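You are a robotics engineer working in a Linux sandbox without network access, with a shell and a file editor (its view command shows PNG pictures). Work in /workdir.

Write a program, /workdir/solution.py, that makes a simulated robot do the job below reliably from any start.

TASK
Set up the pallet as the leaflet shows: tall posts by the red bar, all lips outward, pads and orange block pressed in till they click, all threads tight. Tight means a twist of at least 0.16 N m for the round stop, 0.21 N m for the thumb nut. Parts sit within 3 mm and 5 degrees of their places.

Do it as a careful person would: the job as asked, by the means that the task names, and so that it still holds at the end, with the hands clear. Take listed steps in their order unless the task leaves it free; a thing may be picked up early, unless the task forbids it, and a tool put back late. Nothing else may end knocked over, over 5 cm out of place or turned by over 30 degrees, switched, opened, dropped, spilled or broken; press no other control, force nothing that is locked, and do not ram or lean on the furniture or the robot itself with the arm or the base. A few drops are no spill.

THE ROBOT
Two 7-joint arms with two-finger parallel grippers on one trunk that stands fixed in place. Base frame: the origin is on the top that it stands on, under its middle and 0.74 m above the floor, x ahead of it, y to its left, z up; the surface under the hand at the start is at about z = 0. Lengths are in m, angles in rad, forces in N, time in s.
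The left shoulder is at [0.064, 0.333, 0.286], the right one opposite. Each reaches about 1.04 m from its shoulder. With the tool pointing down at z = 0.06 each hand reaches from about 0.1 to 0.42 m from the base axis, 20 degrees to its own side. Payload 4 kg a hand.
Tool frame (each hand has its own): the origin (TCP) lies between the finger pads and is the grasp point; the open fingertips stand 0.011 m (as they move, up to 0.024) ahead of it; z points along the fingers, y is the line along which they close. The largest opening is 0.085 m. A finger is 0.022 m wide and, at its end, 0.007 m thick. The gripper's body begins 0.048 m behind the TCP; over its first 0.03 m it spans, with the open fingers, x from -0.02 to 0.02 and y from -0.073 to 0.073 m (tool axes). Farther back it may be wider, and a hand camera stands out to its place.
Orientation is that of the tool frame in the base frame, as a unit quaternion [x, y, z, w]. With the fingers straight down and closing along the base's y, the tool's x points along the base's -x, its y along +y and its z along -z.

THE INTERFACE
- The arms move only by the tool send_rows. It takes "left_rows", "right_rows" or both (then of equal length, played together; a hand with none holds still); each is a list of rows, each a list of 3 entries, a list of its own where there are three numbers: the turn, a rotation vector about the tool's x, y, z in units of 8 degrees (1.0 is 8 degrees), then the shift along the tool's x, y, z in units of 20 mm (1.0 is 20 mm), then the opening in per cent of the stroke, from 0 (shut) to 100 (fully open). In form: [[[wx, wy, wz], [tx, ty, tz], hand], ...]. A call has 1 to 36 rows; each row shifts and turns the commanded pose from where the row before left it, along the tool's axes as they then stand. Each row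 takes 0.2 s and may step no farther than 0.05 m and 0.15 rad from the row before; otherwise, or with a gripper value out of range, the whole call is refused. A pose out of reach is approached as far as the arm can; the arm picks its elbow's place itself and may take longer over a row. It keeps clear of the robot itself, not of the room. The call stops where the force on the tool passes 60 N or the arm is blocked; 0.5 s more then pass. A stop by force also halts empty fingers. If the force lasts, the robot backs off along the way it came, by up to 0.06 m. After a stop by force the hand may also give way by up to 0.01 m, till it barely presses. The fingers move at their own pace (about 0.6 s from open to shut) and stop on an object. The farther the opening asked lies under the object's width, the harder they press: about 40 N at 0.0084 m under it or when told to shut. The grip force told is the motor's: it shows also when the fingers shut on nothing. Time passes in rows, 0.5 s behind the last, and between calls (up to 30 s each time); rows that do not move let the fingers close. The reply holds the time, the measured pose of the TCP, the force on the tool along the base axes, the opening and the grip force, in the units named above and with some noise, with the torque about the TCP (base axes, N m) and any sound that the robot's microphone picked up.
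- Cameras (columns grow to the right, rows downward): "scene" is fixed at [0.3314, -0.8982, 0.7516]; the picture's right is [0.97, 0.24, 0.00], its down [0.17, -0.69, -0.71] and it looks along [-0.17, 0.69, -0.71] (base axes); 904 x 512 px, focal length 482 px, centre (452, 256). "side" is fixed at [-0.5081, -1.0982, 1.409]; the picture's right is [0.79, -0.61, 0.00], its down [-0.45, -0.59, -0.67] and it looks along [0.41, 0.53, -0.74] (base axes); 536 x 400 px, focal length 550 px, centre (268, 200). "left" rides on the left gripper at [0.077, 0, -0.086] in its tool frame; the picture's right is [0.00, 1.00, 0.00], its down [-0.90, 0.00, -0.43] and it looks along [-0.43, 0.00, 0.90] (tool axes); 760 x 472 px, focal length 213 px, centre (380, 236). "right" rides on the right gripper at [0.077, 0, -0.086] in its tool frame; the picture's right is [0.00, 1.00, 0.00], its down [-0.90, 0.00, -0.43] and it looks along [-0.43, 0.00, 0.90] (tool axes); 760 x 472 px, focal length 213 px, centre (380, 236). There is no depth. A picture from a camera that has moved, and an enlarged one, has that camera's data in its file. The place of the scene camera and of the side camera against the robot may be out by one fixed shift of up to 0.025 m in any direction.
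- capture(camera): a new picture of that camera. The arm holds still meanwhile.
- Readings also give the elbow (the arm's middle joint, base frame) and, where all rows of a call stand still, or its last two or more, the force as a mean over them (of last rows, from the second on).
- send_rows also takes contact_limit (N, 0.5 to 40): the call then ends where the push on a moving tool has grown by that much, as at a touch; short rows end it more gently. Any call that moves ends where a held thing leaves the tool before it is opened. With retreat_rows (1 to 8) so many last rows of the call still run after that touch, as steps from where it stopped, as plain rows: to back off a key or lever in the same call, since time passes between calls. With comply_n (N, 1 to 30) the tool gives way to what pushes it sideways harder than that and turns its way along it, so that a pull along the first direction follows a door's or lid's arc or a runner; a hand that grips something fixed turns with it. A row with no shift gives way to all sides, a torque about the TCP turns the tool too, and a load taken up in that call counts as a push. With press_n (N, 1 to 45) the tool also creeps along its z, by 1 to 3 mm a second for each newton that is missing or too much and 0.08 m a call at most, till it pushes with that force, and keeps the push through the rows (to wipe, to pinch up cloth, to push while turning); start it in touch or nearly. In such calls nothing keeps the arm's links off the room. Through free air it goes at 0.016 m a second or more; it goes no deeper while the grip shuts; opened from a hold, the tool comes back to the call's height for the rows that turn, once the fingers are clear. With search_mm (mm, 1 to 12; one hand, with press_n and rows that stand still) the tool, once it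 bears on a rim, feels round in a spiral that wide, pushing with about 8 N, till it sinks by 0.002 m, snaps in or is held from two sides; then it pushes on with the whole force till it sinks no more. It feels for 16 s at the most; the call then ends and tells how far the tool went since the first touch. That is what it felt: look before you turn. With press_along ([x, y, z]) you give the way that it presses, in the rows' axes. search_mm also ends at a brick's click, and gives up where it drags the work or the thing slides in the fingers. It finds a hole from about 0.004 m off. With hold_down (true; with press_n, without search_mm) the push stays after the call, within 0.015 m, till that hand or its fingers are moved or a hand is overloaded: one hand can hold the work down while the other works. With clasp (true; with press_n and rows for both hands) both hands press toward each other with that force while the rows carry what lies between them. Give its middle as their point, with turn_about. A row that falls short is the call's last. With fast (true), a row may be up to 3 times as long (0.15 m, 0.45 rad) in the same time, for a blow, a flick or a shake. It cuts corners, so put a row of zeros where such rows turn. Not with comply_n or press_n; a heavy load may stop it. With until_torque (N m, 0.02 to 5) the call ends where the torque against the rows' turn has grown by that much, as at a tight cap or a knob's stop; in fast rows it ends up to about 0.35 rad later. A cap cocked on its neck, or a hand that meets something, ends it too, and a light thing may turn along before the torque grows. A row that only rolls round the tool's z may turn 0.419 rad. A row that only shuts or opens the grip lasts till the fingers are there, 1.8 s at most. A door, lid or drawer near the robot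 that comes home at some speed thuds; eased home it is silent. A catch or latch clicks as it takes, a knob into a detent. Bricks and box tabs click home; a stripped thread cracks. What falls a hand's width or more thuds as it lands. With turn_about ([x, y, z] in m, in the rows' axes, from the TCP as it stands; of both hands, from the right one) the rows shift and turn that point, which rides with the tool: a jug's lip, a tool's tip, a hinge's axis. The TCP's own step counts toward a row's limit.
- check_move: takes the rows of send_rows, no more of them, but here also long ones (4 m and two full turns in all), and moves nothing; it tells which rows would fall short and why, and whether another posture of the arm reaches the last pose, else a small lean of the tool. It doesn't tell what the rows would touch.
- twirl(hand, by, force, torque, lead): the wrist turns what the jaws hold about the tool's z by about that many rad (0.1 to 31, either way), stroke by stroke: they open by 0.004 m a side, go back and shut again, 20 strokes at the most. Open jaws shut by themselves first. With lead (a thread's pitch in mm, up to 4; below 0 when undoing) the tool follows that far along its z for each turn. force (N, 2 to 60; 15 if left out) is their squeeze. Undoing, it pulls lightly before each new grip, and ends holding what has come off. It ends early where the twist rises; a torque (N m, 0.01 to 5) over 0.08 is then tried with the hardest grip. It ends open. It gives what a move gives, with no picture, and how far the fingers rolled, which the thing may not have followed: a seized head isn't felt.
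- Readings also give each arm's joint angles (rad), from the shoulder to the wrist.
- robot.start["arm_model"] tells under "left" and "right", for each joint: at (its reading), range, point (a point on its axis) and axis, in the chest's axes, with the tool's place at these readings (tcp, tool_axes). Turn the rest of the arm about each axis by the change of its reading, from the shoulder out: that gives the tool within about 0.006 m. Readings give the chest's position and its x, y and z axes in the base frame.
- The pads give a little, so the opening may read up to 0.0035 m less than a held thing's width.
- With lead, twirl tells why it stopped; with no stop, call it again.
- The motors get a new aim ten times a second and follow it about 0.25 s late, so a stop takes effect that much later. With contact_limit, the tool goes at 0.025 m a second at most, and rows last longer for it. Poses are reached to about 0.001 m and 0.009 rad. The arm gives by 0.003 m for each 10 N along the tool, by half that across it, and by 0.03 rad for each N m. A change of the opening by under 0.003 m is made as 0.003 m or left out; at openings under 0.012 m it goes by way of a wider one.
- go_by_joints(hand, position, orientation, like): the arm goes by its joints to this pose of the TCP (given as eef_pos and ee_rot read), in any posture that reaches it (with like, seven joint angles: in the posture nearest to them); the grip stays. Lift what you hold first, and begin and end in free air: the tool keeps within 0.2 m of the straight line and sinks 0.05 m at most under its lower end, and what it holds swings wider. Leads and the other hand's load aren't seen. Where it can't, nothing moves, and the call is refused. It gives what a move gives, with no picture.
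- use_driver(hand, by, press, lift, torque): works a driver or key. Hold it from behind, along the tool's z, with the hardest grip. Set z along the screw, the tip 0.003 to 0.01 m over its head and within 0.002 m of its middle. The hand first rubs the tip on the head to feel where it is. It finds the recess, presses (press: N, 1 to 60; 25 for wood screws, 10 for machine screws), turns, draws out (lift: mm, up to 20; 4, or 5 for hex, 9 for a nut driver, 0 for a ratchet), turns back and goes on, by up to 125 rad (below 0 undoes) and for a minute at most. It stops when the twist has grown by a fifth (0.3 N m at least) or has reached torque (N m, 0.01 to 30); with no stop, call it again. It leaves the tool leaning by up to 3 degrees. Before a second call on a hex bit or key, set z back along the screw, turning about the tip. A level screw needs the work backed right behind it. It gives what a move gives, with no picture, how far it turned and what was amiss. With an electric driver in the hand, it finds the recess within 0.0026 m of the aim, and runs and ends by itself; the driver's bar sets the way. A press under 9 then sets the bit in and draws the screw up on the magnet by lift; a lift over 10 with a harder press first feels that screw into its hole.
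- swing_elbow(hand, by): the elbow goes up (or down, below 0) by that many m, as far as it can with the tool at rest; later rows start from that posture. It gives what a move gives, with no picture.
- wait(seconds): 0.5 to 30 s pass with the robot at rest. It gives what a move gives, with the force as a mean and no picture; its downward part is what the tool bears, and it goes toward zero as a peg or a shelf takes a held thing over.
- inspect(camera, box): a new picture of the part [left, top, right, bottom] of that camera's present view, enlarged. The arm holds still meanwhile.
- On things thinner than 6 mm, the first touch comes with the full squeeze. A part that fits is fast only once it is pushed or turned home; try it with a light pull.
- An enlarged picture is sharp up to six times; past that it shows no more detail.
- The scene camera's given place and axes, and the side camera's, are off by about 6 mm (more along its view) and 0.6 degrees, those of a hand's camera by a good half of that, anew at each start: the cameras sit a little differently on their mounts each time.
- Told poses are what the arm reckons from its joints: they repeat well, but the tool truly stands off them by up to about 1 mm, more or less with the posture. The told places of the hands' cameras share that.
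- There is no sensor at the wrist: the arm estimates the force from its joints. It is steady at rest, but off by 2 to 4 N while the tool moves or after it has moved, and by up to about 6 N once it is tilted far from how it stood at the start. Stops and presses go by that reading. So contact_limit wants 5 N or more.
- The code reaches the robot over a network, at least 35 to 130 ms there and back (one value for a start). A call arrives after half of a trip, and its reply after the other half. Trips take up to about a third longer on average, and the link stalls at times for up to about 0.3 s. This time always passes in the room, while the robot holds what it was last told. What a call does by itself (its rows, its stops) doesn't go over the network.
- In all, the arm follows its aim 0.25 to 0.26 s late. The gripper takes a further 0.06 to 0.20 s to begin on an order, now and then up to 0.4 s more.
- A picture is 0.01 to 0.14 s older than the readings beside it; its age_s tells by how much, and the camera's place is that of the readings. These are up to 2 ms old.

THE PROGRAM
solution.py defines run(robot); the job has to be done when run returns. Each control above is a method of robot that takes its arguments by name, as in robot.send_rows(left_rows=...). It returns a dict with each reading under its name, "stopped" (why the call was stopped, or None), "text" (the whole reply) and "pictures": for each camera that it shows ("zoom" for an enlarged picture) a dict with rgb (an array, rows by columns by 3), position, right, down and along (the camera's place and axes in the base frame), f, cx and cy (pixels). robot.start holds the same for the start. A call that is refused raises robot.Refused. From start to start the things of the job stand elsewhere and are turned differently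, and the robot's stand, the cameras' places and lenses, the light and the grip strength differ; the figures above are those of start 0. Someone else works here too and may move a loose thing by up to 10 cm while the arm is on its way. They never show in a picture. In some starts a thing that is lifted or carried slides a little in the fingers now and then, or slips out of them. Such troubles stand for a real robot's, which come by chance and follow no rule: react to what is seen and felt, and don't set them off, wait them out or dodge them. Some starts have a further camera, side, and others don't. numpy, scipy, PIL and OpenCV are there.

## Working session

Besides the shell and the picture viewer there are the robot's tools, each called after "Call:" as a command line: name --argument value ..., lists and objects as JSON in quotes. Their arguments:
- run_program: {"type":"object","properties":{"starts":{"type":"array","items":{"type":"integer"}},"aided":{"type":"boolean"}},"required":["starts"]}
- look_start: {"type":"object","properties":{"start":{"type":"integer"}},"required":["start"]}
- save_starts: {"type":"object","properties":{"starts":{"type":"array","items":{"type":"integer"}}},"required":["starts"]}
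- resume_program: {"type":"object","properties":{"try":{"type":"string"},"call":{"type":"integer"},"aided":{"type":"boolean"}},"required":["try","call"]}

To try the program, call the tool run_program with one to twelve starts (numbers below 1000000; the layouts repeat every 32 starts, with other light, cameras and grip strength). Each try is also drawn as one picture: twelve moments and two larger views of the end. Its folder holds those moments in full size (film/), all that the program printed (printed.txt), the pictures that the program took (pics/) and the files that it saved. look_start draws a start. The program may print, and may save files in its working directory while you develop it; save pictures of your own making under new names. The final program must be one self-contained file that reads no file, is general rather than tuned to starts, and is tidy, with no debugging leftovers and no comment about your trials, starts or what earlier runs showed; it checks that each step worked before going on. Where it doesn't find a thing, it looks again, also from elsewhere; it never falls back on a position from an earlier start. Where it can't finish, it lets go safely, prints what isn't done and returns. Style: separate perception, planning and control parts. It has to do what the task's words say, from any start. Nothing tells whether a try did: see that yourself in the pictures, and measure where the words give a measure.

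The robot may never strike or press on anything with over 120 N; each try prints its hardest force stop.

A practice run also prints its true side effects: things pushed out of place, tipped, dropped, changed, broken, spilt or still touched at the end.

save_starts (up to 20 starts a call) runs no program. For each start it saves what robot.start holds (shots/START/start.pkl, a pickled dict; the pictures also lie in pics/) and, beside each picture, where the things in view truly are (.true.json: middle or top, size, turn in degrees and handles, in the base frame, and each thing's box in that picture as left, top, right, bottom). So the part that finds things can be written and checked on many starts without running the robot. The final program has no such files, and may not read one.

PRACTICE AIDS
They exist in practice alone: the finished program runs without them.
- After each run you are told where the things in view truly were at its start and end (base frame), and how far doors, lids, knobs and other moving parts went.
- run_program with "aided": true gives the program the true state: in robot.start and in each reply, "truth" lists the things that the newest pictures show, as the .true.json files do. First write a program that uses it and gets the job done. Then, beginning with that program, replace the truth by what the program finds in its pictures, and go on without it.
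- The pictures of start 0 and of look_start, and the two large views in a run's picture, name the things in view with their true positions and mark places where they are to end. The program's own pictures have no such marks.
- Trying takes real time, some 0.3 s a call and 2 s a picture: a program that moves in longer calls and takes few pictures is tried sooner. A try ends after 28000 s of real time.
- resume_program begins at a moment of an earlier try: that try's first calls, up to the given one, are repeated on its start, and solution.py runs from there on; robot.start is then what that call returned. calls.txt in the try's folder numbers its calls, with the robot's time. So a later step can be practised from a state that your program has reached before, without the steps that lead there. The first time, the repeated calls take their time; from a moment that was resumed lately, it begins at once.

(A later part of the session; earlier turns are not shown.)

Call:
run_program --starts '[0,2,4,5,7,9,11,17,23,30]'

```text
start 0: the program did not end by itself; ended at 165 s after 75 calls; force stops 0; side effects: none; picture: runs/015_start0/film.png
truly, at the start (base frame, m): pallet deck middle [0.325, -0.088, 0.03], turned -95.0 degrees; tall post middle [0.482, 0.315, 0.017], turned 55.0 degrees; tall post middle [0.348, 0.183, 0.048], turned -98.0 degrees; short post middle [0.136, 0.194, 0.031], turned -44.0 degrees; short post middle [0.259, 0.196, 0.037], turned -98.0 degrees; end bar middle [0.327, -0.313, 0.024], turned 5.0 degrees; rest pad middle [0.228, -0.33, 0.015], turned -90.0 degrees; rest pad middle [0.228, -0.38, 0.015], turned -90.0 degrees; rest pad middle [0.228, -0.43, 0.015], turned -90.0 degrees; rest pad middle [0.248, -0.557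, 0.009], turned -8.0 degrees; data block middle [0.455, -0.547, 0.01], turned -139.0 degrees; round stop middle [0.445, -0.419, 0.018], turned 101.0 degrees; thumb nut middle [0.191, -0.227, 0.009], turned 69.0 degrees; thumb nut middle [0.341, -0.458, 0.022], turned 129.0 degrees; bushes bin middle [0.663, -0.56, 0.363], turned -90.0 degrees; leaflet middle [0.552, -0.104, 0.133], turned -87.0 degrees
truly, at the end (base frame, m): pallet deck middle [0.325, -0.088, 0.03], turned -95.0 degrees; tall post middle [0.482, 0.315, 0.017], turned 55.0 degrees; tall post middle [0.348, 0.183, 0.048], turned -98.0 degrees; short post middle [0.136, 0.194, 0.031], turned -44.0 degrees; short post middle [0.259, 0.196, 0.037], turned -98.0 degrees; end bar middle [0.327, -0.313, 0.024], turned 5.0 degrees; rest pad middle [0.228, -0.33, 0.015], turned -90.0 degrees; rest pad middle [0.228, -0.38, 0.015], turned -90.0 degrees; rest pad middle [0.228, -0.43, 0.015], turned -90.0 degrees; rest pad middle [0.248, -0.557, 0.009], turned -8.0 degrees; data block middle [0.455, -0.547, 0.01], turned -139.0 degrees; round stop middle [0.445, -0.419, 0.018], turned 101.0 degrees; thumb nut middle [0.191, -0.227, 0.009], turned 69.0 degrees; thumb nut middle [0.341, -0.458, 0.022], turned 129.0 degrees; post holder middle [0.31, 0.234, 0.009], turned -98.0 degrees; leaflet middle [0.552, -0.104, 0.133], turned -87.0 degrees

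start 2: the simulator could not run this start; take another

start 4: the program did not end by itself; ended at 100 s after 69 calls; force stops 0; side effects: none; picture: runs/015_start4/film.png
truly, at the start (base frame, m): pallet deck middle [0.226, 0.16, 0.03], turned -98.0 degrees; tall post middle [0.237, 0.606, 0.042], turned 87.0 degrees; tall post middle [0.406, 0.481, 0.019], turned 121.0 degrees; short post middle [0.034, 0.472, 0.031], turned 69.0 degrees; short post middle [0.19, 0.398, 0.037], turned -92.0 degrees; end bar middle [0.308, -0.064, 0.024], turned 35.0 degrees; rest pad middle [0.139, -0.045, 0.009], turned 54.0 degrees; rest pad middle [0.052, -0.138, 0.009], turned 64.0 degrees; rest pad middle [0.178, -0.18, 0.015], turned -90.0 degrees; rest pad middle [0.207, -0.331, 0.009], turned 124.0 degrees; data block middle [0.258, -0.346, 0.01], turned 158.0 degrees; round stop middle [0.334, -0.291, 0.018], turned -120.0 degrees; thumb nut middle [0.108, -0.229, 0.009], turned 49.0 degrees; thumb nut middle [0.357, -0.142, 0.009], turned 83.0 degrees; leaflet middle [0.519, 0.181, 0.133], turned -105.0 degrees; pad board middle [0.24, -0.155, 0.007], turned -90.0 degrees
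truly, at the end (base frame, m): pallet deck middle [0.226, 0.16, 0.03], turned -98.0 degrees; tall post middle [0.237, 0.606, 0.042], turned 87.0 degrees; tall post middle [0.406, 0.481, 0.019], turned 121.0 degrees; short post middle [0.034, 0.472, 0.031], turned 69.0 degrees; short post middle [0.19, 0.398, 0.037], turned -92.0 degrees; end bar middle [0.308, -0.064, 0.024], turned 35.0 degrees; rest pad middle [0.139, -0.045, 0.009], turned 54.0 degrees; rest pad middle [0.052, -0.138, 0.009], turned 64.0 degrees; rest pad middle [0.178, -0.18, 0.015], turned -90.0 degrees; rest pad middle [0.207, -0.331, 0.009], turned 124.0 degrees; data block middle [0.258, -0.346, 0.01], turned 158.0 degrees; round stop middle [0.334, -0.291, 0.018], turned -120.0 degrees; thumb nut middle [0.108, -0.229, 0.009], turned 49.0 degrees; thumb nut middle [0.357, -0.142, 0.009], turned 83.0 degrees; leaflet middle [0.519, 0.181, 0.133], turned -105.0 degrees; pad board middle [0.24, -0.155, 0.007], turned -90.0 degrees

start 5: the program ran to its end; ended at 1973 s after 851 calls; force stops 0; side effects: none; picture: runs/015_start5/film.png
truly, at the start (base frame, m): pallet deck middle [0.311, 0.115, 0.03], turned 103.0 degrees; tall post middle [0.414, 0.531, 0.017], turned -120.0 degrees; tall post middle [0.445, 0.352, 0.042], turned 55.0 degrees; short post middle [0.276, 0.547, 0.031], turned 2.0 degrees; short post middle [0.244, 0.34, 0.037], turned -89.0 degrees; end bar middle [0.338, -0.179, 0.024], turned -131.0 degrees; rest pad middle [0.125, -0.042, 0.009], turned -5.0 degrees; rest pad middle [0.267, -0.223, 0.015], turned -80.0 degrees; rest pad middle [0.075, -0.129, 0.009], turned -32.0 degrees; rest pad middle [0.038, -0.252, 0.009], turned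 -94.0 degrees; data block middle [0.401, -0.295, 0.016], turned -80.0 degrees; round stop middle [0.169, -0.348, 0.018], turned -11.0 degrees; thumb nut middle [0.239, -0.135, 0.012], turned 132.0 degrees; thumb nut middle [0.223, -0.218, 0.009], turned -53.0 degrees; dowels bin middle [0.663, 0.56, 0.363], turned -90.0 degrees; post holder middle [0.289, 0.385, 0.009], turned -89.0 degrees
truly, at the end (base frame, m): pallet deck middle [0.311, 0.115, 0.03], turned 103.0 degrees; tall post middle [0.38, 0.061, 0.056], turned -77.0 degrees; tall post middle [0.271, 0.036, 0.056], turned 102.0 degrees; short post middle [0.245, 0.154, 0.045], turned 103.0 degrees; short post middle [0.354, 0.178, 0.045], turned -78.0 degrees; end bar middle [0.339, -0.01, 0.036], turned 103.0 degrees; rest pad middle [0.248, 0.154, 0.058], turned 86.0 degrees; rest pad middle [0.377, 0.06, 0.08], turned -112.0 degrees; rest pad middle [0.274, 0.037, 0.08], turned -126.0 degrees; rest pad middle [0.351, 0.177, 0.058], turned 171.0 degrees; data block middle [0.312, 0.107, 0.028], turned -78.0 degrees; round stop middle [0.286, 0.224, 0.056], turned 103.0 degrees; thumb nut middle [0.366, -0.004, 0.054], turned -24.0 degrees; thumb nut middle [0.311, -0.016, 0.054], turned -62.0 degrees; bushes bin middle [0.663, -0.36, 0.363], turned -90.0 degrees; dowels bin middle [0.663, 0.56, 0.363], turned -90.0 degrees
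The pallet is set up.

start 7: the simulator could not run this start; take another

start 9: the program ran to its end; ended at 2126 s after 851 calls; force stops 0; side effects: none; picture: runs/015_start9/film.png
truly, at the start (base frame, m): pallet deck middle [0.249, 0.087, 0.03], turned 0.0 degrees; tall post middle [0.463, 0.417, 0.019], turned -98.0 degrees; tall post middle [0.369, 0.269, 0.042], turned 143.0 degrees; short post middle [0.149, 0.485, 0.017], turned -174.0 degrees; short post middle [0.051, 0.235, 0.031], turned 21.0 degrees; end bar middle [0.391, -0.108, 0.023], turned -85.0 degrees; rest pad middle [0.238, -0.138, 0.015], turned -85.0 degrees; rest pad middle [0.149, -0.054, 0.009], turned -93.0 degrees; rest pad middle [0.246, -0.238, 0.015], turned -85.0 degrees; rest pad middle [0.166, -0.284, 0.009], turned 162.0 degrees; data block middle [0.369, -0.271, 0.016], turned -85.0 degrees; round stop middle [0.304, -0.259, 0.031], turned -49.0 degrees; thumb nut middle [0.28, -0.363, 0.009], turned 129.0 degrees; thumb nut middle [0.404, -0.05, 0.009], turned -143.0 degrees; leaflet middle [0.573, 0.093, 0.133], turned -86.0 degrees; bushes bin middle [0.663, -0.36, 0.363], turned -90.0 degrees
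truly, at the end (base frame, m): pallet deck middle [0.249, 0.087, 0.03], turned 1.0 degrees; tall post middle [0.182, 0.03, 0.056], turned -179.0 degrees; tall post middle [0.18, 0.142, 0.056], turned 1.0 degrees; short post middle [0.301, 0.032, 0.045], turned -179.0 degrees; short post middle [0.3, 0.143, 0.045], turned 0.0 degrees; end bar middle [0.121, 0.086, 0.036], turned 1.0 degrees; rest pad middle [0.181, 0.033, 0.08], turned -144.0 degrees; rest pad middle [0.18, 0.139, 0.08], turned 134.0 degrees; rest pad middle [0.301, 0.035, 0.058], turned 12.0 degrees; rest pad middle [0.3, 0.14, 0.058], turned 48.0 degrees; data block middle [0.241, 0.087, 0.028], turned 0.0 degrees; round stop middle [0.361, 0.088, 0.056], turned -106.0 degrees; thumb nut middle [0.121, 0.113, 0.054], turned -34.0 degrees; thumb nut middle [0.121, 0.057, 0.054], turned 15.0 degrees; bushes bin middle [0.663, -0.36, 0.363], turned -90.0 degrees; dowels bin middle [0.663, 0.56, 0.363], turned -90.0 degrees
The pallet is set up.

start 11: the program ran to its end; ended at 2290 s after 982 calls; force stops 0; side effects: none; picture: runs/015_start11/film.png
truly, at the start (base frame, m): pallet deck middle [0.174, -0.148, 0.03], turned 3.0 degrees; tall post middle [0.313, 0.176, 0.048], turned -84.0 degrees; tall post middle [0.409, 0.012, 0.042], turned 158.0 degrees; short post middle [0.224, 0.167, 0.037], turned -84.0 degrees; short post middle [0.226, -0.032, 0.019], turned -2.0 degrees; end bar middle [0.372, -0.358, 0.012], turned 79.0 degrees; rest pad middle [0.245, -0.402, 0.015], turned -95.0 degrees; rest pad middle [0.24, -0.452, 0.015], turned -95.0 degrees; rest pad middle [0.236, -0.501, 0.015], turned -95.0 degrees; rest pad middle [0.31, -0.653, 0.009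], turned -98.0 degrees; data block middle [0.478, -0.545, 0.01], turned -123.0 degrees; round stop middle [0.154, -0.457, 0.018], turned 129.0 degrees; thumb nut middle [0.352, -0.61, 0.014], turned 178.0 degrees; thumb nut middle [0.406, -0.266, 0.009], turned -86.0 degrees; bushes bin middle [0.663, -0.66, 0.363], turned -90.0 degrees; dowels bin middle [0.663, 0.26, 0.363], turned -90.0 degrees
truly, at the end (base frame, m): pallet deck middle [0.174, -0.148, 0.03], turned 3.0 degrees; tall post middle [0.11, -0.208, 0.056], turned -177.0 degrees; tall post middle [0.103, -0.096, 0.056], turned 3.0 degrees; short post middle [0.223, -0.089, 0.045], turned 3.0 degrees; short post middle [0.229, -0.201, 0.045], turned -177.0 degrees; end bar middle [0.047, -0.154, 0.036], turned -177.0 degrees; rest pad middle [0.109, -0.205, 0.08], turned -106.0 degrees; rest pad middle [0.229, -0.198, 0.058], turned 73.0 degrees; rest pad middle [0.223, -0.092, 0.058], turned 40.0 degrees; rest pad middle [0.103, -0.099, 0.08], turned 83.0 degrees; data block middle [0.166, -0.148, 0.028], turned -177.0 degrees; round stop middle [0.286, -0.142, 0.056], turned 9.0 degrees; thumb nut middle [0.048, -0.183, 0.054], turned 15.0 degrees; thumb nut middle [0.045, -0.127, 0.054], turned 150.0 degrees; dowels bin middle [0.663, 0.26, 0.363], turned -90.0 degrees
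The pallet is set up.

start 17: the program ran to its end; ended at 2931 s after 1044 calls; force stops 0; side effects: none; picture: runs/015_start17/film.png
truly, at the start (base frame, m): pallet deck middle [0.217, -0.131, 0.03], turned 1.0 degrees; tall post middle [0.476, 0.209, 0.042], turned 125.0 degrees; tall post middle [0.434, -0.007, 0.034], turned -5.0 degrees; short post middle [0.087, 0.13, 0.031], turned -12.0 degrees; short post middle [0.266, 0.027, 0.037], turned -82.0 degrees; end bar middle [0.367, -0.432, 0.024], turned -78.0 degrees; rest pad middle [0.296, -0.295, 0.009], turned 14.0 degrees; rest pad middle [0.228, -0.48, 0.015], turned -90.0 degrees; rest pad middle [0.071, -0.458, 0.009], turned 115.0 degrees; rest pad middle [0.167, -0.561, 0.009], turned -10.0 degrees; data block middle [0.383, -0.697, 0.01], turned 164.0 degrees; round stop middle [0.361, -0.373, 0.025], turned 25.0 degrees; thumb nut middle [0.219, -0.301, 0.009], turned 95.0 degrees; thumb nut middle [0.354, -0.637, 0.009], turned 28.0 degrees; bushes bin middle [0.663, -0.66, 0.363], turned -90.0 degrees; leaflet middle [0.557, -0.17, 0.133], turned -88.0 degrees
truly, at the end (base frame, m): pallet deck middle [0.217, -0.13, 0.03], turned 0.0 degrees; tall post middle [0.149, -0.074, 0.056], turned 0.0 degrees; tall post middle [0.149, -0.186, 0.056], turned -180.0 degrees; short post middle [0.269, -0.073, 0.045], turned 0.0 degrees; short post middle [0.269, -0.186, 0.045], turned 180.0 degrees; end bar middle [0.089, -0.13, 0.036], turned 0.0 degrees; rest pad middle [0.269, -0.076, 0.058], turned 42.0 degrees; rest pad middle [0.149, -0.183, 0.08], turned 160.0 degrees; rest pad middle [0.269, -0.183, 0.058], turned -136.0 degrees; data block middle [0.209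, -0.13, 0.028], turned 0.0 degrees; round stop middle [0.329, -0.129, 0.056], turned 61.0 degrees; thumb nut middle [0.089, -0.158, 0.054], turned -5.0 degrees; thumb nut middle [0.089, -0.102, 0.054], turned -36.0 degrees; dowels bin middle [0.663, 0.26, 0.363], turned -90.0 degrees
The pallet is set up.

start 23: the program ran to its end; ended at 2789 s after 1032 calls; force stops 0; side effects: none; picture: runs/015_start23/film.png
truly, at the start (base frame, m): pallet deck middle [0.351, -0.262, 0.03], turned -87.0 degrees; tall post middle [0.092, -0.623, 0.042], turned -177.0 degrees; tall post middle [0.095, -0.528, 0.042], turned -179.0 degrees; short post middle [0.305, -0.648, 0.031], turned 95.0 degrees; short post middle [0.37, -0.546, 0.017], turned -13.0 degrees; end bar middle [0.157, -0.018, 0.024], turned -78.0 degrees; rest pad middle [0.299, -0.05, 0.009], turned -155.0 degrees; rest pad middle [0.364, 0.029, 0.009], turned 145.0 degrees; rest pad middle [0.431, 0.088, 0.009], turned -79.0 degrees; rest pad middle [0.222, 0.13, 0.015], turned 90.0 degrees; data block middle [0.136, 0.229, 0.01], turned 86.0 degrees; round stop middle [0.024, 0.132, 0.018], turned 101.0 degrees; thumb nut middle [0.283, 0.017, 0.009], turned -99.0 degrees; thumb nut middle [0.276, 0.168, 0.009], turned 140.0 degrees; pad board middle [0.16, 0.055, 0.007], turned 90.0 degrees; post holder middle [0.222, -0.534, 0.009], turned 89.0 degrees
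truly, at the end (base frame, m): pallet deck middle [0.349, -0.261, 0.03], turned -86.0 degrees; tall post middle [0.289, -0.197, 0.056], turned 93.0 degrees; tall post middle [0.401, -0.19, 0.056], turned -86.0 degrees; short post middle [0.408, -0.309, 0.045], turned -86.0 degrees; short post middle [0.297, -0.317, 0.045], turned 94.0 degrees; end bar middle [0.341, -0.134, 0.036], turned -87.0 degrees; rest pad middle [0.3, -0.317, 0.058], turned -76.0 degrees; rest pad middle [0.398, -0.19, 0.08], turned 40.0 degrees; rest pad middle [0.405, -0.31, 0.058], turned 3.0 degrees; rest pad middle [0.292, -0.197, 0.08], turned -70.0 degrees; data block middle [0.348, -0.253, 0.028], turned 94.0 degrees; round stop middle [0.356, -0.373, 0.056], turned 24.0 degrees; thumb nut middle [0.369, -0.131, 0.054], turned 59.0 degrees; thumb nut middle [0.313, -0.135, 0.054], turned -88.0 degrees
The pallet is set up.

start 30: the program ran to its end; ended at 2689 s after 1155 calls; force stops 0; side effects: none; picture: runs/015_start30/film.png
truly, at the start (base frame, m): pallet deck middle [0.27, -0.02, 0.03], turned -86.0 degrees; tall post middle [0.223, 0.464, 0.017], turned 74.0 degrees; tall post middle [0.345, 0.262, 0.048], turned -70.0 degrees; short post middle [0.032, 0.226, 0.031], turned -164.0 degrees; short post middle [0.055, 0.14, 0.031], turned 135.0 degrees; end bar middle [0.308, -0.285, 0.024], turned 54.0 degrees; rest pad middle [0.008, -0.158, 0.009], turned -38.0 degrees; rest pad middle [0.026, -0.247, 0.009], turned -172.0 degrees; rest pad middle [0.075, -0.242, 0.009], turned -82.0 degrees; rest pad middle [0.33, -0.482, 0.009], turned -134.0 degrees; data block middle [0.237, -0.521, 0.01], turned 131.0 degrees; round stop middle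 [0.212, -0.225, 0.025], turned 50.0 degrees; thumb nut middle [0.122, -0.055, 0.009], turned -42.0 degrees; thumb nut middle [0.383, -0.437, 0.009], turned -176.0 degrees; bushes bin middle [0.613, -0.51, 0.363], turned -90.0 degrees; leaflet middle [0.533, -0.145, 0.133], turned -99.0 degrees
truly, at the end (base frame, m): pallet deck middle [0.27, -0.019, 0.03], turned -86.0 degrees; tall post middle [0.21, 0.044, 0.056], turned 94.0 degrees; tall post middle [0.322, 0.052, 0.056], turned -86.0 degrees; short post middle [0.33, -0.068, 0.045], turned -86.0 degrees; short post middle [0.218, -0.075, 0.045], turned 95.0 degrees; end bar middle [0.262, 0.108, 0.036], turned -87.0 degrees; rest pad middle [0.319, 0.052, 0.08], turned -140.0 degrees; rest pad middle [0.213, 0.044, 0.08], turned -96.0 degrees; rest pad middle [0.327, -0.068, 0.058], turned -151.0 degrees; rest pad middle [0.221, -0.075, 0.058], turned -165.0 degrees; data block middle [0.27, -0.011, 0.028], turned 94.0 degrees; round stop middle [0.278, -0.131, 0.056], turned 55.0 degrees; thumb nut middle [0.234, 0.106, 0.054], turned -170.0 degrees; thumb nut middle [0.29, 0.11, 0.054], turned -53.0 degrees; dowels bin middle [0.613, 0.41, 0.363], turned -90.0 degrees; bushes bin middle [0.613, -0.51, 0.363], turned -90.0 degrees
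The pallet is set up.
```

```bash
cd /workdir; for s in 0 4; do cat runs/015_start$s/printed.txt | tail -3; tail -2 runs/015_start$s/log.txt | cut -c1-150; done; ls runs/015_start0 runs/015_start2 2>&1 | head -20; cat /sys/fs/cgroup/memory.events /sys/fs/cgroup/memory.max /sys/fs/cgroup/memory.peak 2>/dev/null | tr '\n' ' '; free -m | head -2; df -h /workdir | tail -1; du -sh runs; python3 tools/lg.py '015_start[59]' | cut -c1-150
```

```text
165s/706 large pad board 0.91 [ 289.4 -406.6   -0. ][-0.  0. 90.]
165s/706 large post holder 0.87 [308.3 233.4  -0. ][-0.   0.  81.8]
97s/51 hop left dq 0.03 dp 0.4 None
99s/52 hop left dq 0.03 dp 0.6 None
runs/015_start0:
calls.txt
film
film.png
log.txt
pics
printed.txt
solution.py

runs/015_start2:
log.txt
pics
printed.txt
solution.py
               total        used        free      shared  buff/cache   available
Mem:            3984         358        3295          13         560        3625
/dev/vda        252G  4.4G   77G   6% /
2.8G	runs
## 015_start5
97 calibrated [310.4 116.3 26.6][0. -0.1 102.9] 0.98 [3. -3.2 -1.5 -4.9 -2.5 1.]
1008 TROUBLE stop the stop is not where it was
1061 confirm stop 0.7 122 [0.1 0. -2.9 4.7 -0.4 0.2]
1074 in hand 0.63 123 [-0.5 -0.3 0. 0.7 -3.1 -5.3] 34.8
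1102 on seat stop 0.4 127 [-0.1 0. 5.3 1.4 -0.5 1247.]
1102 TROUBLE stop the stop is not where it was
1330 TROUBLE stop the stop is not home
1369 plan left [88.3 140. 17.][135. -90. 0.] cost 10.4 grasp [10.6 0. 28.8][180. -75. 180.] 1.2 pick 0.3
1549 stopped stopped in row 8 (left hand): it sank and bears again, or is held from two sides; the commanded pose is now the measured one 0.038
1551 press 9 {'search_mm': 4} off [-0.4 1.9 -0.9] [2.39 0.55 3.79] stopped in row 8 (left hand): it sank and bears again, or is held from two sides; t
1556 on seat tall post 0.62 163 [-0.3 -0.2 3.1 -4.7 4.3 1.2]
1567 push 8 [0. 0.5 -6.5] [2.67 -0.35 2.23]
1570 push 22 [-1.5 0.8 -22.8] [-1.92 1.05 14.47]
1573 push 35 [-2.2 0.3 -22.9] [-8.07 4.37 34.02]
1892 in hand 0.67 202 [-0.9 0.2 -0. -1.3 -2.2 3.2] 17.2
1895 refused it found no way there; nothing moved
1895 refused it found no way there; nothing moved
1895 refused it found no way there; nothing moved
1895 TROUBLE pad no way for the left arm
1967 locate post 0.68 [0.1 0.2 -0. -0.4 0. 1.3]
## 015_start9
373 TROUBLE block the stop is not where it was
1714 plan left [90. -138.6 17.][-180. 90. 0.] cost 14.1 grasp [-11.1 0. 6.3][0. 60. 0.] 1.2 pick 0.8
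1762 plan left [90. -138.6 17.][-180. 90. 0.] cost 12.0 grasp [-11.1 0. 6.3][0. 60. 0.] 1.2 pick 0.8
2060 stopped stopped in row 8 (left hand): it sank and bears again, or is held from two sides; the commanded pose is now the measured one 0.0175
2061 press 9 {'search_mm': 4} off [-0.3 2.4 3.8] [-1.55 0.43 2.34] stopped in row 8 (left hand): it sank and bears again, or is held from two sides; t
```

```bash
cd /workdir && ls && wc -l src/*.py exp/*.py tools/*.py && ls runs | tail -30 && free -m
```

```text
exp
pics
runs
shots
solution.py
src
start0
tools
view
   205 src/00_base.py
    71 src/10_shapes.py
   118 src/11_parts.py
    89 src/20_kin.py
    77 src/21_body.py
   239 src/30_view.py
    55 src/31_locate.py
   116 src/32_scene.py
   190 src/33_find.py
   133 src/40_space.py
    33 src/41_stance.py
   291 src/42_grasp.py
   163 src/50_control.py
   176 src/51_survey.py
   245 src/52_handle.py
   101 src/53_job.py
    21 exp/dbg.py
    20 exp/e1.py
    35 exp/e2.py
    54 exp/e3.py
    22 exp/e4.py
    41 exp/e5.py
    10 exp/full.py
    75 exp/lib.py
     6 exp/survey.py
     9 tools/build.py
    45 tools/dev.py
    47 tools/explib.py
    26 tools/lg.py
     5 tools/m.py
    49 tools/meas.py
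    47 tools/meas2.py
    10 tools/mont.py
    13 tools/ortho.py
    37 tools/plan.py
    21 tools/rec.py
    26 tools/rect.py
    10 tools/sheet.py
     7 tools/truth.py
    10 tools/v.py
  2948 total
008_start14
009_start14
010_start14
011_start11
011_start17
011_start23
012_start19
012_start24
012_start28
012_start29
012_start30
012_start4
012_start5
012_start9
013_start11
013_start17
013_start19
013_start24
014_start1
014_start12
015_start0
015_start11
015_start17
015_start2
015_start23
015_start30
015_start4
015_start5
015_start7
015_start9
               total        used        free      shared  buff/cache   available
Mem:            3984         357        3457          13         399        3627
Swap:              0           0           0
```

```bash
cd /workdir && cat src/00_base.py src/10_shapes.py src/11_parts.py
```

```text
import functools
import itertools
from dataclasses import dataclass, field, replace

import cv2
import numpy as np
from scipy.spatial import ConvexHull, cKDTree
from scipy.spatial.transform import Rotation

MM = 1e-3
X, Y, Z = np.eye(3)
SIDES = ("left", "right")


# =============================================================================
# Geometry
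# =============================================================================

def unit(v):
    v = np.asarray(v, float)
    return v / np.maximum(np.linalg.norm(v, axis=-1, keepdims=True), 1e-12)


def rot(vector):
    return Rotation.from_rotvec(vector).as_matrix()


def pose(position=(0, 0, 0), axes=np.eye(3)):
    """A rigid transform (or a stack of them) as a 4 x 4 matrix."""
    position, axes = np.asarray(position, float), np.asarray(axes, float)
    T = np.zeros(np.broadcast_shapes(position.shape[:-1], axes.shape[:-2]) + (4, 4))
    T[..., :3, :3], T[..., :3, 3], T[..., 3, 3] = axes, position, 1
    return T


def turn(axis, angle):
    return pose(axes=rot(np.multiply.outer(angle, axis)))


def inverse(T):
    axes = np.swapaxes(T[..., :3, :3], -1, -2)
    return pose(-(axes @ T[..., :3, 3:])[..., 0], axes)


def apply(T, points):
    return points @ np.swapaxes(T[..., :3, :3], -1, -2) + T[..., None, :3, 3]


def shifted(T, by):
    return pose(by) @ T


def angle_between(A, B):
    trace = np.einsum("...ij,...ij->...", A[..., :3, :3], B[..., :3, :3])
    return np.arccos(np.clip((trace - 1) / 2, -1, 1))


def between(A, B, share):
    """The poses on the straight way from A to B."""
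    share = np.asarray(share, float)[..., None]
    return pose(A[:3, 3] + share * (B - A)[:3, 3],
                A[:3, :3] @ rot(share * Rotation.from_matrix(A[:3, :3].T @ B[:3, :3]).as_rotvec()))


def circle(count):
    return np.arange(count) * 2 * np.pi / count


def ramp(values, zero, one):
    return np.clip((values - zero) / (one - zero), 0, 1)


def frame(z, y):
    """Axes with the given z, and with y as near to the given one as can be."""
    z = unit(z)
    x = unit(np.cross(y, z))
    return np.stack(np.broadcast_arrays(x, np.cross(z, x), z), -1)


class Solids:
    """Boxes and cylinders (along their z), for distances and lines of sight."""

    def __init__(self, poses=(), halves=(), rounds=()):
        self.poses = np.array(poses, float).reshape(-1, 4, 4)
        self.halves = np.array(halves, float).reshape(-1, 3)
        self.rounds = np.array(rounds, bool)

    def __len__(self):
        return len(self.halves)

    def __add__(self, other):
        return Solids(np.concatenate([self.poses, other.poses]), np.concatenate([self.halves, other.halves]),
                      np.concatenate([self.rounds, other.rounds]))

    def __getitem__(self, which):
        return Solids(self.poses[which], self.halves[which], self.rounds[which])

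    def moved(self, T):
        return Solids(T @ self.poses, self.halves, self.rounds)

    def grown(self, by):
        return Solids(self.poses, self.halves + by, self.rounds)

    def _local(self, points):
        """Points (n, 3) in the frame of each solid, as (3, solids, n)."""
        back = inverse(self.poses).transpose(1, 0, 2)[:3].astype(np.float32)
        return (back[..., :3].reshape(-1, 3) @ points.T.astype(np.float32)).reshape(3, len(self), -1) + back[..., 3:]

    def distances(self, points):
        """Signed distance from each solid (rows) to each point (columns)."""
        x, y, z = np.abs(self._local(points))
        x[self.rounds] = np.hypot(x[self.rounds], y[self.rounds])
        y[self.rounds] = 0
        for values, half in zip((x, y, z), self.halves.T.astype(np.float32)):
            values -= half[:, None]
        inner = np.minimum(np.maximum(np.maximum(x, y), z), 0)
        return np.sqrt(np.maximum(x, 0) ** 2 + np.maximum(y, 0) ** 2 + np.maximum(z, 0) ** 2) + inner

    def distance(self, points, far=0.06):
        """Signed distance from each point to the nearest solid, counted up to far."""
        flat = points.reshape(-1, 3)
        result = np.full(len(flat), far)
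        for k in range(0, len(flat), 8000):
            chunk = flat[k:k + 8000]
            low, high = chunk.min(0) - far, chunk.max(0) + far
            close = self[((self.poses[:, :3, 3] + self.extents > low) & (self.poses[:, :3, 3] - self.extents < high)).all(1)]
            if len(close):
                result[k:k + 8000] = np.minimum(close.distances(chunk).min(0), far)
        return result.reshape(points.shape[:-1])

    def extents(self):
        return (np.abs(self.poses[:, :3, :3]) @ self.halves[..., None])[..., 0]

    def near(self, centre, radius):
        return self[self.distances(np.reshape(centre, (-1, 3))).min(1) < radius] if len(self) else self

    def hide(self, points, eye):
        """Which of the points cannot be seen from the eye."""
        if not len(self) or not len(points):
            return np.zeros(len(points), bool)
        start = self._local(points)
        way = self._local(eye[None]) - start + np.float32(1e-9)
        half = self.halves.T[..., None].astype(np.float32)
        a, b = (-half - start) / way, (half - start) / way
        enter, leave = np.minimum(a, b).max(0), np.maximum(a, b).min(0)
        square = way[0] ** 2 + way[1] ** 2
        middle = -(start[0] * way[0] + start[1] * way[1]) / square
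        chord = np.sqrt(np.maximum(middle ** 2 - (start[0] ** 2 + start[1] ** 2 - half[0] ** 2) / square, 0))
        enter = np.where(self.rounds[:, None], np.maximum(enter, middle - chord), enter)
        leave = np.where(self.rounds[:, None], np.minimum(leave, middle + chord), leave)
        return (np.maximum(enter, 0) < np.minimum(leave, 1)).any(0)

    def corners(self):
        """For each solid, points whose hull it is."""
        return [apply(T, half * np.concatenate([ring(1, z, 16) if is_round else rectangle(2, 2, z) for z in (-1, 1)]))
                for T, half, is_round in zip(self.poses, self.halves, self.rounds)]

    def skin(self, spacing):
        """Points spread over the surfaces."""
        points = []
        for T, half, is_round in zip(self.poses, self.halves, self.rounds):
            steps = [np.linspace(-1, 1, int(np.ceil(2 * h / spacing)) + 1) for h in half]
            cube = np.stack(np.meshgrid(*steps), -1).reshape(-1, 3)
            cube = cube[np.abs(cube).max(1) > 0.999]
            if is_round:
                cube[:, :2] = unit(cube[:, :2]) * np.abs(cube[:, :2]).max(1, keepdims=True)
            points.append(apply(T, cube * half))
        points = np.concatenate(points)
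        return points[self.distance(points) > -MM]


def joined(solids):
    return sum(solids, Solids())


def box(low, high, scale=MM):
    low, high = np.array(low) * scale, np.array(high) * scale
    return Solids([pose((low + high) / 2)], [np.abs(high - low) / 2], [False])


def beam(a, b, across, half_width, half_depth, is_round=False, scale=MM):
    """A box from a to b whose width lies across."""
    a, b = np.array(a) * scale, np.array(b) * scale
    return Solids([pose((a + b) / 2, frame(b - a, across))],
                  [[half_depth * scale, half_width * scale, np.linalg.norm(b - a) / 2]], [is_round])


def rod(a, b, radius, scale=MM):
    return beam(a, b, np.eye(3)[np.abs(np.subtract(b, a)).argmin()], radius, radius, True, scale)


def ring(radius, z, count=32, at=(0, 0)):
    angle = circle(count)
    return np.stack([at[0] + radius * np.cos(angle), at[1] + radius * np.sin(angle), np.full(count, float(z))], 1)


def rectangle(length, width, z, at=(0, 0), corner=0):
    """Corners in anticlockwise order, rounded off if asked."""
    points = []
    for k, sign in enumerate(np.array([(1, 1), (-1, 1), (-1, -1), (1, -1)])):
        for angle in (k + np.linspace(0, 1, 5 if corner else 1)) * np.pi / 2:
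            xy = at + sign * (np.array([length, width]) / 2 - corner) + corner * np.array([np.cos(angle), np.sin(angle)])
            points.append([*xy, z])
    return np.array(points, float)


# =============================================================================
# What the things look like (drawn in mm)
# =============================================================================

SMOOTH, CREASE, RIM = 0, 1, 2


def loft(*rings):
    """The edges of a skin over anticlockwise rings: ends, the two faces' normals and the sort."""
    here = np.array(rings, float)
    ahead = np.roll(here, -1, 1)
    sides = unit(np.cross(ahead[1:] - here[:-1], here[1:] - ahead[:-1]))
    cap = np.broadcast_to(unit(np.cross(here[0], ahead[0]).sum(0)), (1,) + here.shape[1:])
    faces = np.concatenate([-cap, sides, cap])
    edges = np.concatenate([np.concatenate([here, ahead, faces[:-1], faces[1:]], 2).reshape(-1, 12),
                            np.concatenate([here[:-1], here[1:], np.roll(sides, 1, 1), sides], 2).reshape(-1, 12)])
    bend = (edges[:, 6:9] * edges[:, 9:12]).sum(1)
    return np.column_stack([edges, np.where(bend < 0.6, CREASE, SMOOTH)])


def lathe(*profile, at=(0, 0)):
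    return loft(*[ring(radius, z, at=at) for radius, z in profile])


def rim(loop):
    """The edge of a hole or a dark mark that is seen with its loop running anticlockwise."""
    ahead = np.roll(loop, -1, 0)
    normal = np.broadcast_to(unit(np.cross(loop, ahead).sum(0)), loop.shape)
    return np.column_stack([loop, ahead, normal, normal, np.full(len(loop), RIM)])


class Shape:
    """A thing's colour, its solids, and points along its edges."""

    def __init__(self, colour, solids, edges, spacing=1.5, folds=1, flips=False, unseen=Solids()):
        """folds: how often it looks the same in a turn about z (0: always); flips: also upside down."""
        self.colour, self.solids, self.folds, self.flips = colour, solids, folds, flips
        self.bulk = solids + unseen
        edges = np.concatenate(edges)
        length = np.linalg.norm(edges[:, 3:6] - edges[:, :3], axis=1)
        counts = np.maximum(np.round(length / spacing), 1).astype(int)
        share = np.concatenate([(np.arange(n) + 0.5) / n for n in counts])[:, None]
        self.corners = edges[ConvexHull(edges[:, :3]).vertices, :3] * MM
        self.stretch = np.repeat(length / counts / spacing, counts)
        edges = np.repeat(edges, counts, 0)
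        self.points = (edges[:, :3] * (1 - share) + edges[:, 3:6] * share) * MM
        self.tangents = unit(edges[:, 3:6] - edges[:, :3])
        self.faces = edges[:, 6:12].reshape(-1, 2, 3)
        self.sorts = edges[:, 12].astype(int)
        self.outward = np.where(self.sorts[:, None] == RIM, np.cross(self.faces[:, 0], self.tangents),
                                unit(self.faces.sum(1)))
        self.middle = (self.corners.min(0) + self.corners.max(0)) / 2
        self.radius = np.linalg.norm(self.corners - self.middle, axis=1).max()

    def twins(self, count=24):
        """The turns that leave the shape as it is."""
        count = self.folds or count
        turns = turn(Z, circle(count))
        return np.concatenate([turns, turns @ turn(X, np.pi)]) if self.flips else turns

    def twin_near(self, T, other):
        """The same placing of the shape as T, with its axes as near as can be to those of the other."""
        twins = T @ self.twins(360)
        return twins[angle_between(twins, other).argmin()]

    def difference(self, T, other):
        """How far apart two placings are, and by what angle."""
        return (np.linalg.norm(apply(T, self.middle[None]) - apply(other, self.middle[None])),
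                angle_between(T @ self.twins(72), other).min())


def deck_shape():
    angle = np.linspace(-np.pi / 2, np.pi / 2, 13)
    outline = np.vstack([np.column_stack([65 + 85 * np.cos(angle), 85 * np.sin(angle)]), [(-150, 85), (-150, -85)]])
    edges = [loft(*[np.column_stack([outline, np.full(len(outline), z)]) for z in (-14, 0)]),
             rim(rectangle(24.4, 10.4, 0, (-8, 0)))]
    edges += [rim(rectangle(20.4, 20.4, 0, (x, y))) for x in (-68, 52) for y in (-56, 56)]
    plate = box((-150, -85, -14), (65, 85, 0)) + rod((65, 0, -14), (65, 0, 0), 84.5)
    studs = rod((-128, 28, 0), (-128, 28, 32), 3) + rod((-128, -28, 0), (-128, -28, 32), 3) + rod((112, 0, 0), (112, 0, 16), 4)
    return Shape("cream", plate, edges, 2.5, unseen=studs + box((-135, -70, -26), (100, 70, -10)))


def post_shape(height):
    profile = np.array([(-19, 0), (19, 0), (19, height + 20), (14, height + 20), (9, height + 13.5), (9, height),
                        (-19, height)])
    edges = [loft(*[np.column_stack([np.full(len(profile), x), profile]) for x in (-17, 17)]),
             loft(rectangle(16.6, 16.6, -12), rectangle(20, 20, -10.3), rectangle(20, 20, 0)),
             rim(ring(4.2, height, 16, (0, -3)))]
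    solids = (box((-17, -19, 0), (17, 19, height)) + box((-17, 9, height - 2), (17, 19, height + 14))
              + box((-17, 14, height), (17, 19, height + 20)) + box((-9.5, -9.5, -12), (9.5, 9.5, 2)))
    return Shape("cream", solids, edges)


def pad_shape():
    edges = [lathe((3, -8), (4, -7), (4, 0), (9, 0), (9, 9), (8, 10))]
    return Shape("blue", rod((0, 0, 0), (0, 0, 10), 9) + rod((0, 0, -8), (0, 0, 2), 4), edges, 1, folds=0)


def block_shape():
    edges = [loft(rectangle(38, 22, 0, corner=0.5), rectangle(40, 24, 1, corner=1.5),
                  rectangle(40, 24, 11, corner=1.5), rectangle(38, 22, 12, corner=0.5)),
             loft(rectangle(24, 10, -8), rectangle(24, 10, 0)), rim(ring(6.6, 12, 24))]
    return Shape("orange", box((-20, -12, 0), (20, 12, 12)) + box((-12, -5, -8), (12, 5, 2)), edges, folds=2)


def bar_shape():
    edges = [loft(rectangle(24, 100, -10, corner=4), rectangle(24, 100, 10, corner=4))]
    edges += [rim(ring(3.6, 10 * up, 16, (0, y))[::up]) for up in (1, -1) for y in (28, -28)]
    return Shape("red", box((-12, -49.5, -10), (12, 49.5, 10)), edges, folds=2, flips=True)


def stop_shape():
    edges = [lathe((17.5, 0), (17.5, 57.7), (15.2, 60)), rim(ring(4.3, 0, 16)[::-1]), rim(ring(5, 60, 16))]
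    return Shape("cream", rod((0, 0, 0), (0, 0, 60), 17.5), edges, folds=0)


def nut_shape():
    lobes = 13 + 0.9 * np.cos(np.arange(48) * np.pi / 3)
    edges = [loft(ring(lobes, 4, 48), ring(lobes, 17, 48)), lathe((8, 0), (8, 4)),
             rim(ring(3.3, 17, 16)), rim(ring(3.3, 0, 16)[::-1])]
    return Shape("black", rod((0, 0, 4), (0, 0, 17), 13.2) + rod((0, 0, 0), (0, 0, 6), 8), edges, folds=8)


def tray_shape(length, width, height):
    edges = [loft(rectangle(length, width, 0, corner=8), rectangle(length, width, height, corner=8))]
    return Shape("slate", box((-length / 2, -width / 2, 0), (length / 2, width / 2, height)), edges, 3,
                 folds=4 if length == width else 2)


def leaflet_shape():
    """A card that leans back along y over its flat foot."""
    lean = pose((0, -95, 1), rot(X * np.radians(62)))
    edges = [loft(*[apply(lean, rectangle(420, 298, z, (0, 149))) for z in (-1, 1)])]
    card = box((-210, 0, -3), (210, 298, 1)).moved(pose(lean[:3, 3] * MM, lean[:3, :3]))
    return Shape("cream", card + box((-210, -96, -2), (210, 96, 2)), edges, 6, unseen=box((-130, -5, 0), (130, 75, 160)))


# The bench's top, and what stands about it: x points to its back, y along it to the wall.
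BENCH = np.array([0.425, 0.65])
BENCH_TOP = Shape("bench", box((-425, -650, -30), (425, 650, 0)), [loft(*[rectangle(850, 1300, z) for z in (-30, 0)])], 12)
BINS = box((248, -530, 310), (430, -390, 416)) + box((248, 390, 310), (430, 530, 416))
ROOM = (box((410, -1500, -100), (900, 1500, 1500)) + box((-1500, 670, -100), (900, 1200, 1500)) + BINS
        + box((-425, -1500, -100), (425, -720, 150)) + box((150, -1500, 0), (425, -720, 700)))

DECK, DECK_TOP = deck_shape(), 26 * MM
# The large things: their shape, the height of its origin, and the heights at which to look for it.
LARGE = {"leaflet": (leaflet_shape(), 0, (0.001, 0.05, 0.1, 0.15, 0.2, 0.25)), "deck": (DECK, DECK_TOP, (0.025,)),
         "pad board": (tray_shape(210, 180, 14), 0, (0.013,)), "post holder": (tray_shape(170, 170, 18), 0, (0.017,))}
FLOORS = np.array([0, 6, 14, 18]) * MM
LOBES = turn(Z, np.pi / 8)[:3, :3]


@dataclass(eq=False)
class Kind:
    """A sort of part. Lengths are in mm."""
    shape: Shape
    count: int
    pinches: list       # where fingers can press: closing axis, width, middle, half breadth, half height, cost
    rests: list         # how it can be set down: which way is then up, and how shaky that is
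    entry: float        # how far above its seat it meets its hole or stud
    sunk: float         # how far above its seat it may stay under a light push
    fussy: float = 1.0  # how much a leaning hand is to be shunned when it is put in
    clicks: bool = False
    pitch: float = 0.0
    torque: float = 0.0


def post_kind(height):
    return Kind(post_shape(height), 2, [(X, 34, height / 2 * Z, 19, height / 2, 0), (Y, 38, height / 2 * Z, 17, height / 2, 1)],
                [(Z, 1.2), (X, 0), (-X, 0), (Y, 0), (-Y, 0)], entry=12, sunk=2)


KINDS = {
    "block": Kind(block_shape(), 1, [(Y, 24, 6 * Z, 18, 5, 0), (X, 40, 6 * Z, 10, 5, 0.3)], [(Z, 1), (X, 1.5), (-Z, 0)],
                  entry=8, sunk=4, fussy=4, clicks=True),
    "bar": Kind(bar_shape(), 1, [(X, 24, 0 * Y, 45, 10, 0), (Z, 20, 0 * Y, 45, 12, 0),
                                 (X, 24, 34 * Y, 12, 10, 1.2), (Z, 20, 34 * Y, 12, 12, 1.2)],
                [(Z, 0), (X, 0), (Y, 2)], entry=32, sunk=2, fussy=2),
    "nut": Kind(nut_shape(), 2, [(LOBES @ X, 26, 10.5 * Z, 5, 6.5, 0)], [(Z, 0), (LOBES @ X, 1)],
                entry=12, sunk=9, fussy=2, pitch=1.0, torque=0.42),
    "stop": Kind(stop_shape(), 1, [(X, 35, 29 * Z, 0, 28, 0)], [(Z, 0.5), (X, 1)],
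                 entry=16, sunk=13, pitch=1.25, torque=0.38),
    "tall post": post_kind(52),
    "short post": post_kind(30),
    "pad": Kind(pad_shape(), 4, [(X, 18, 4.5 * Z, 0, 4.5, 0)], [(Z, 1), (X, 0.5)], entry=8, sunk=5, fussy=6, clicks=True),
}
SHAPES = {name: kind.shape for name, kind in KINDS.items()}
```

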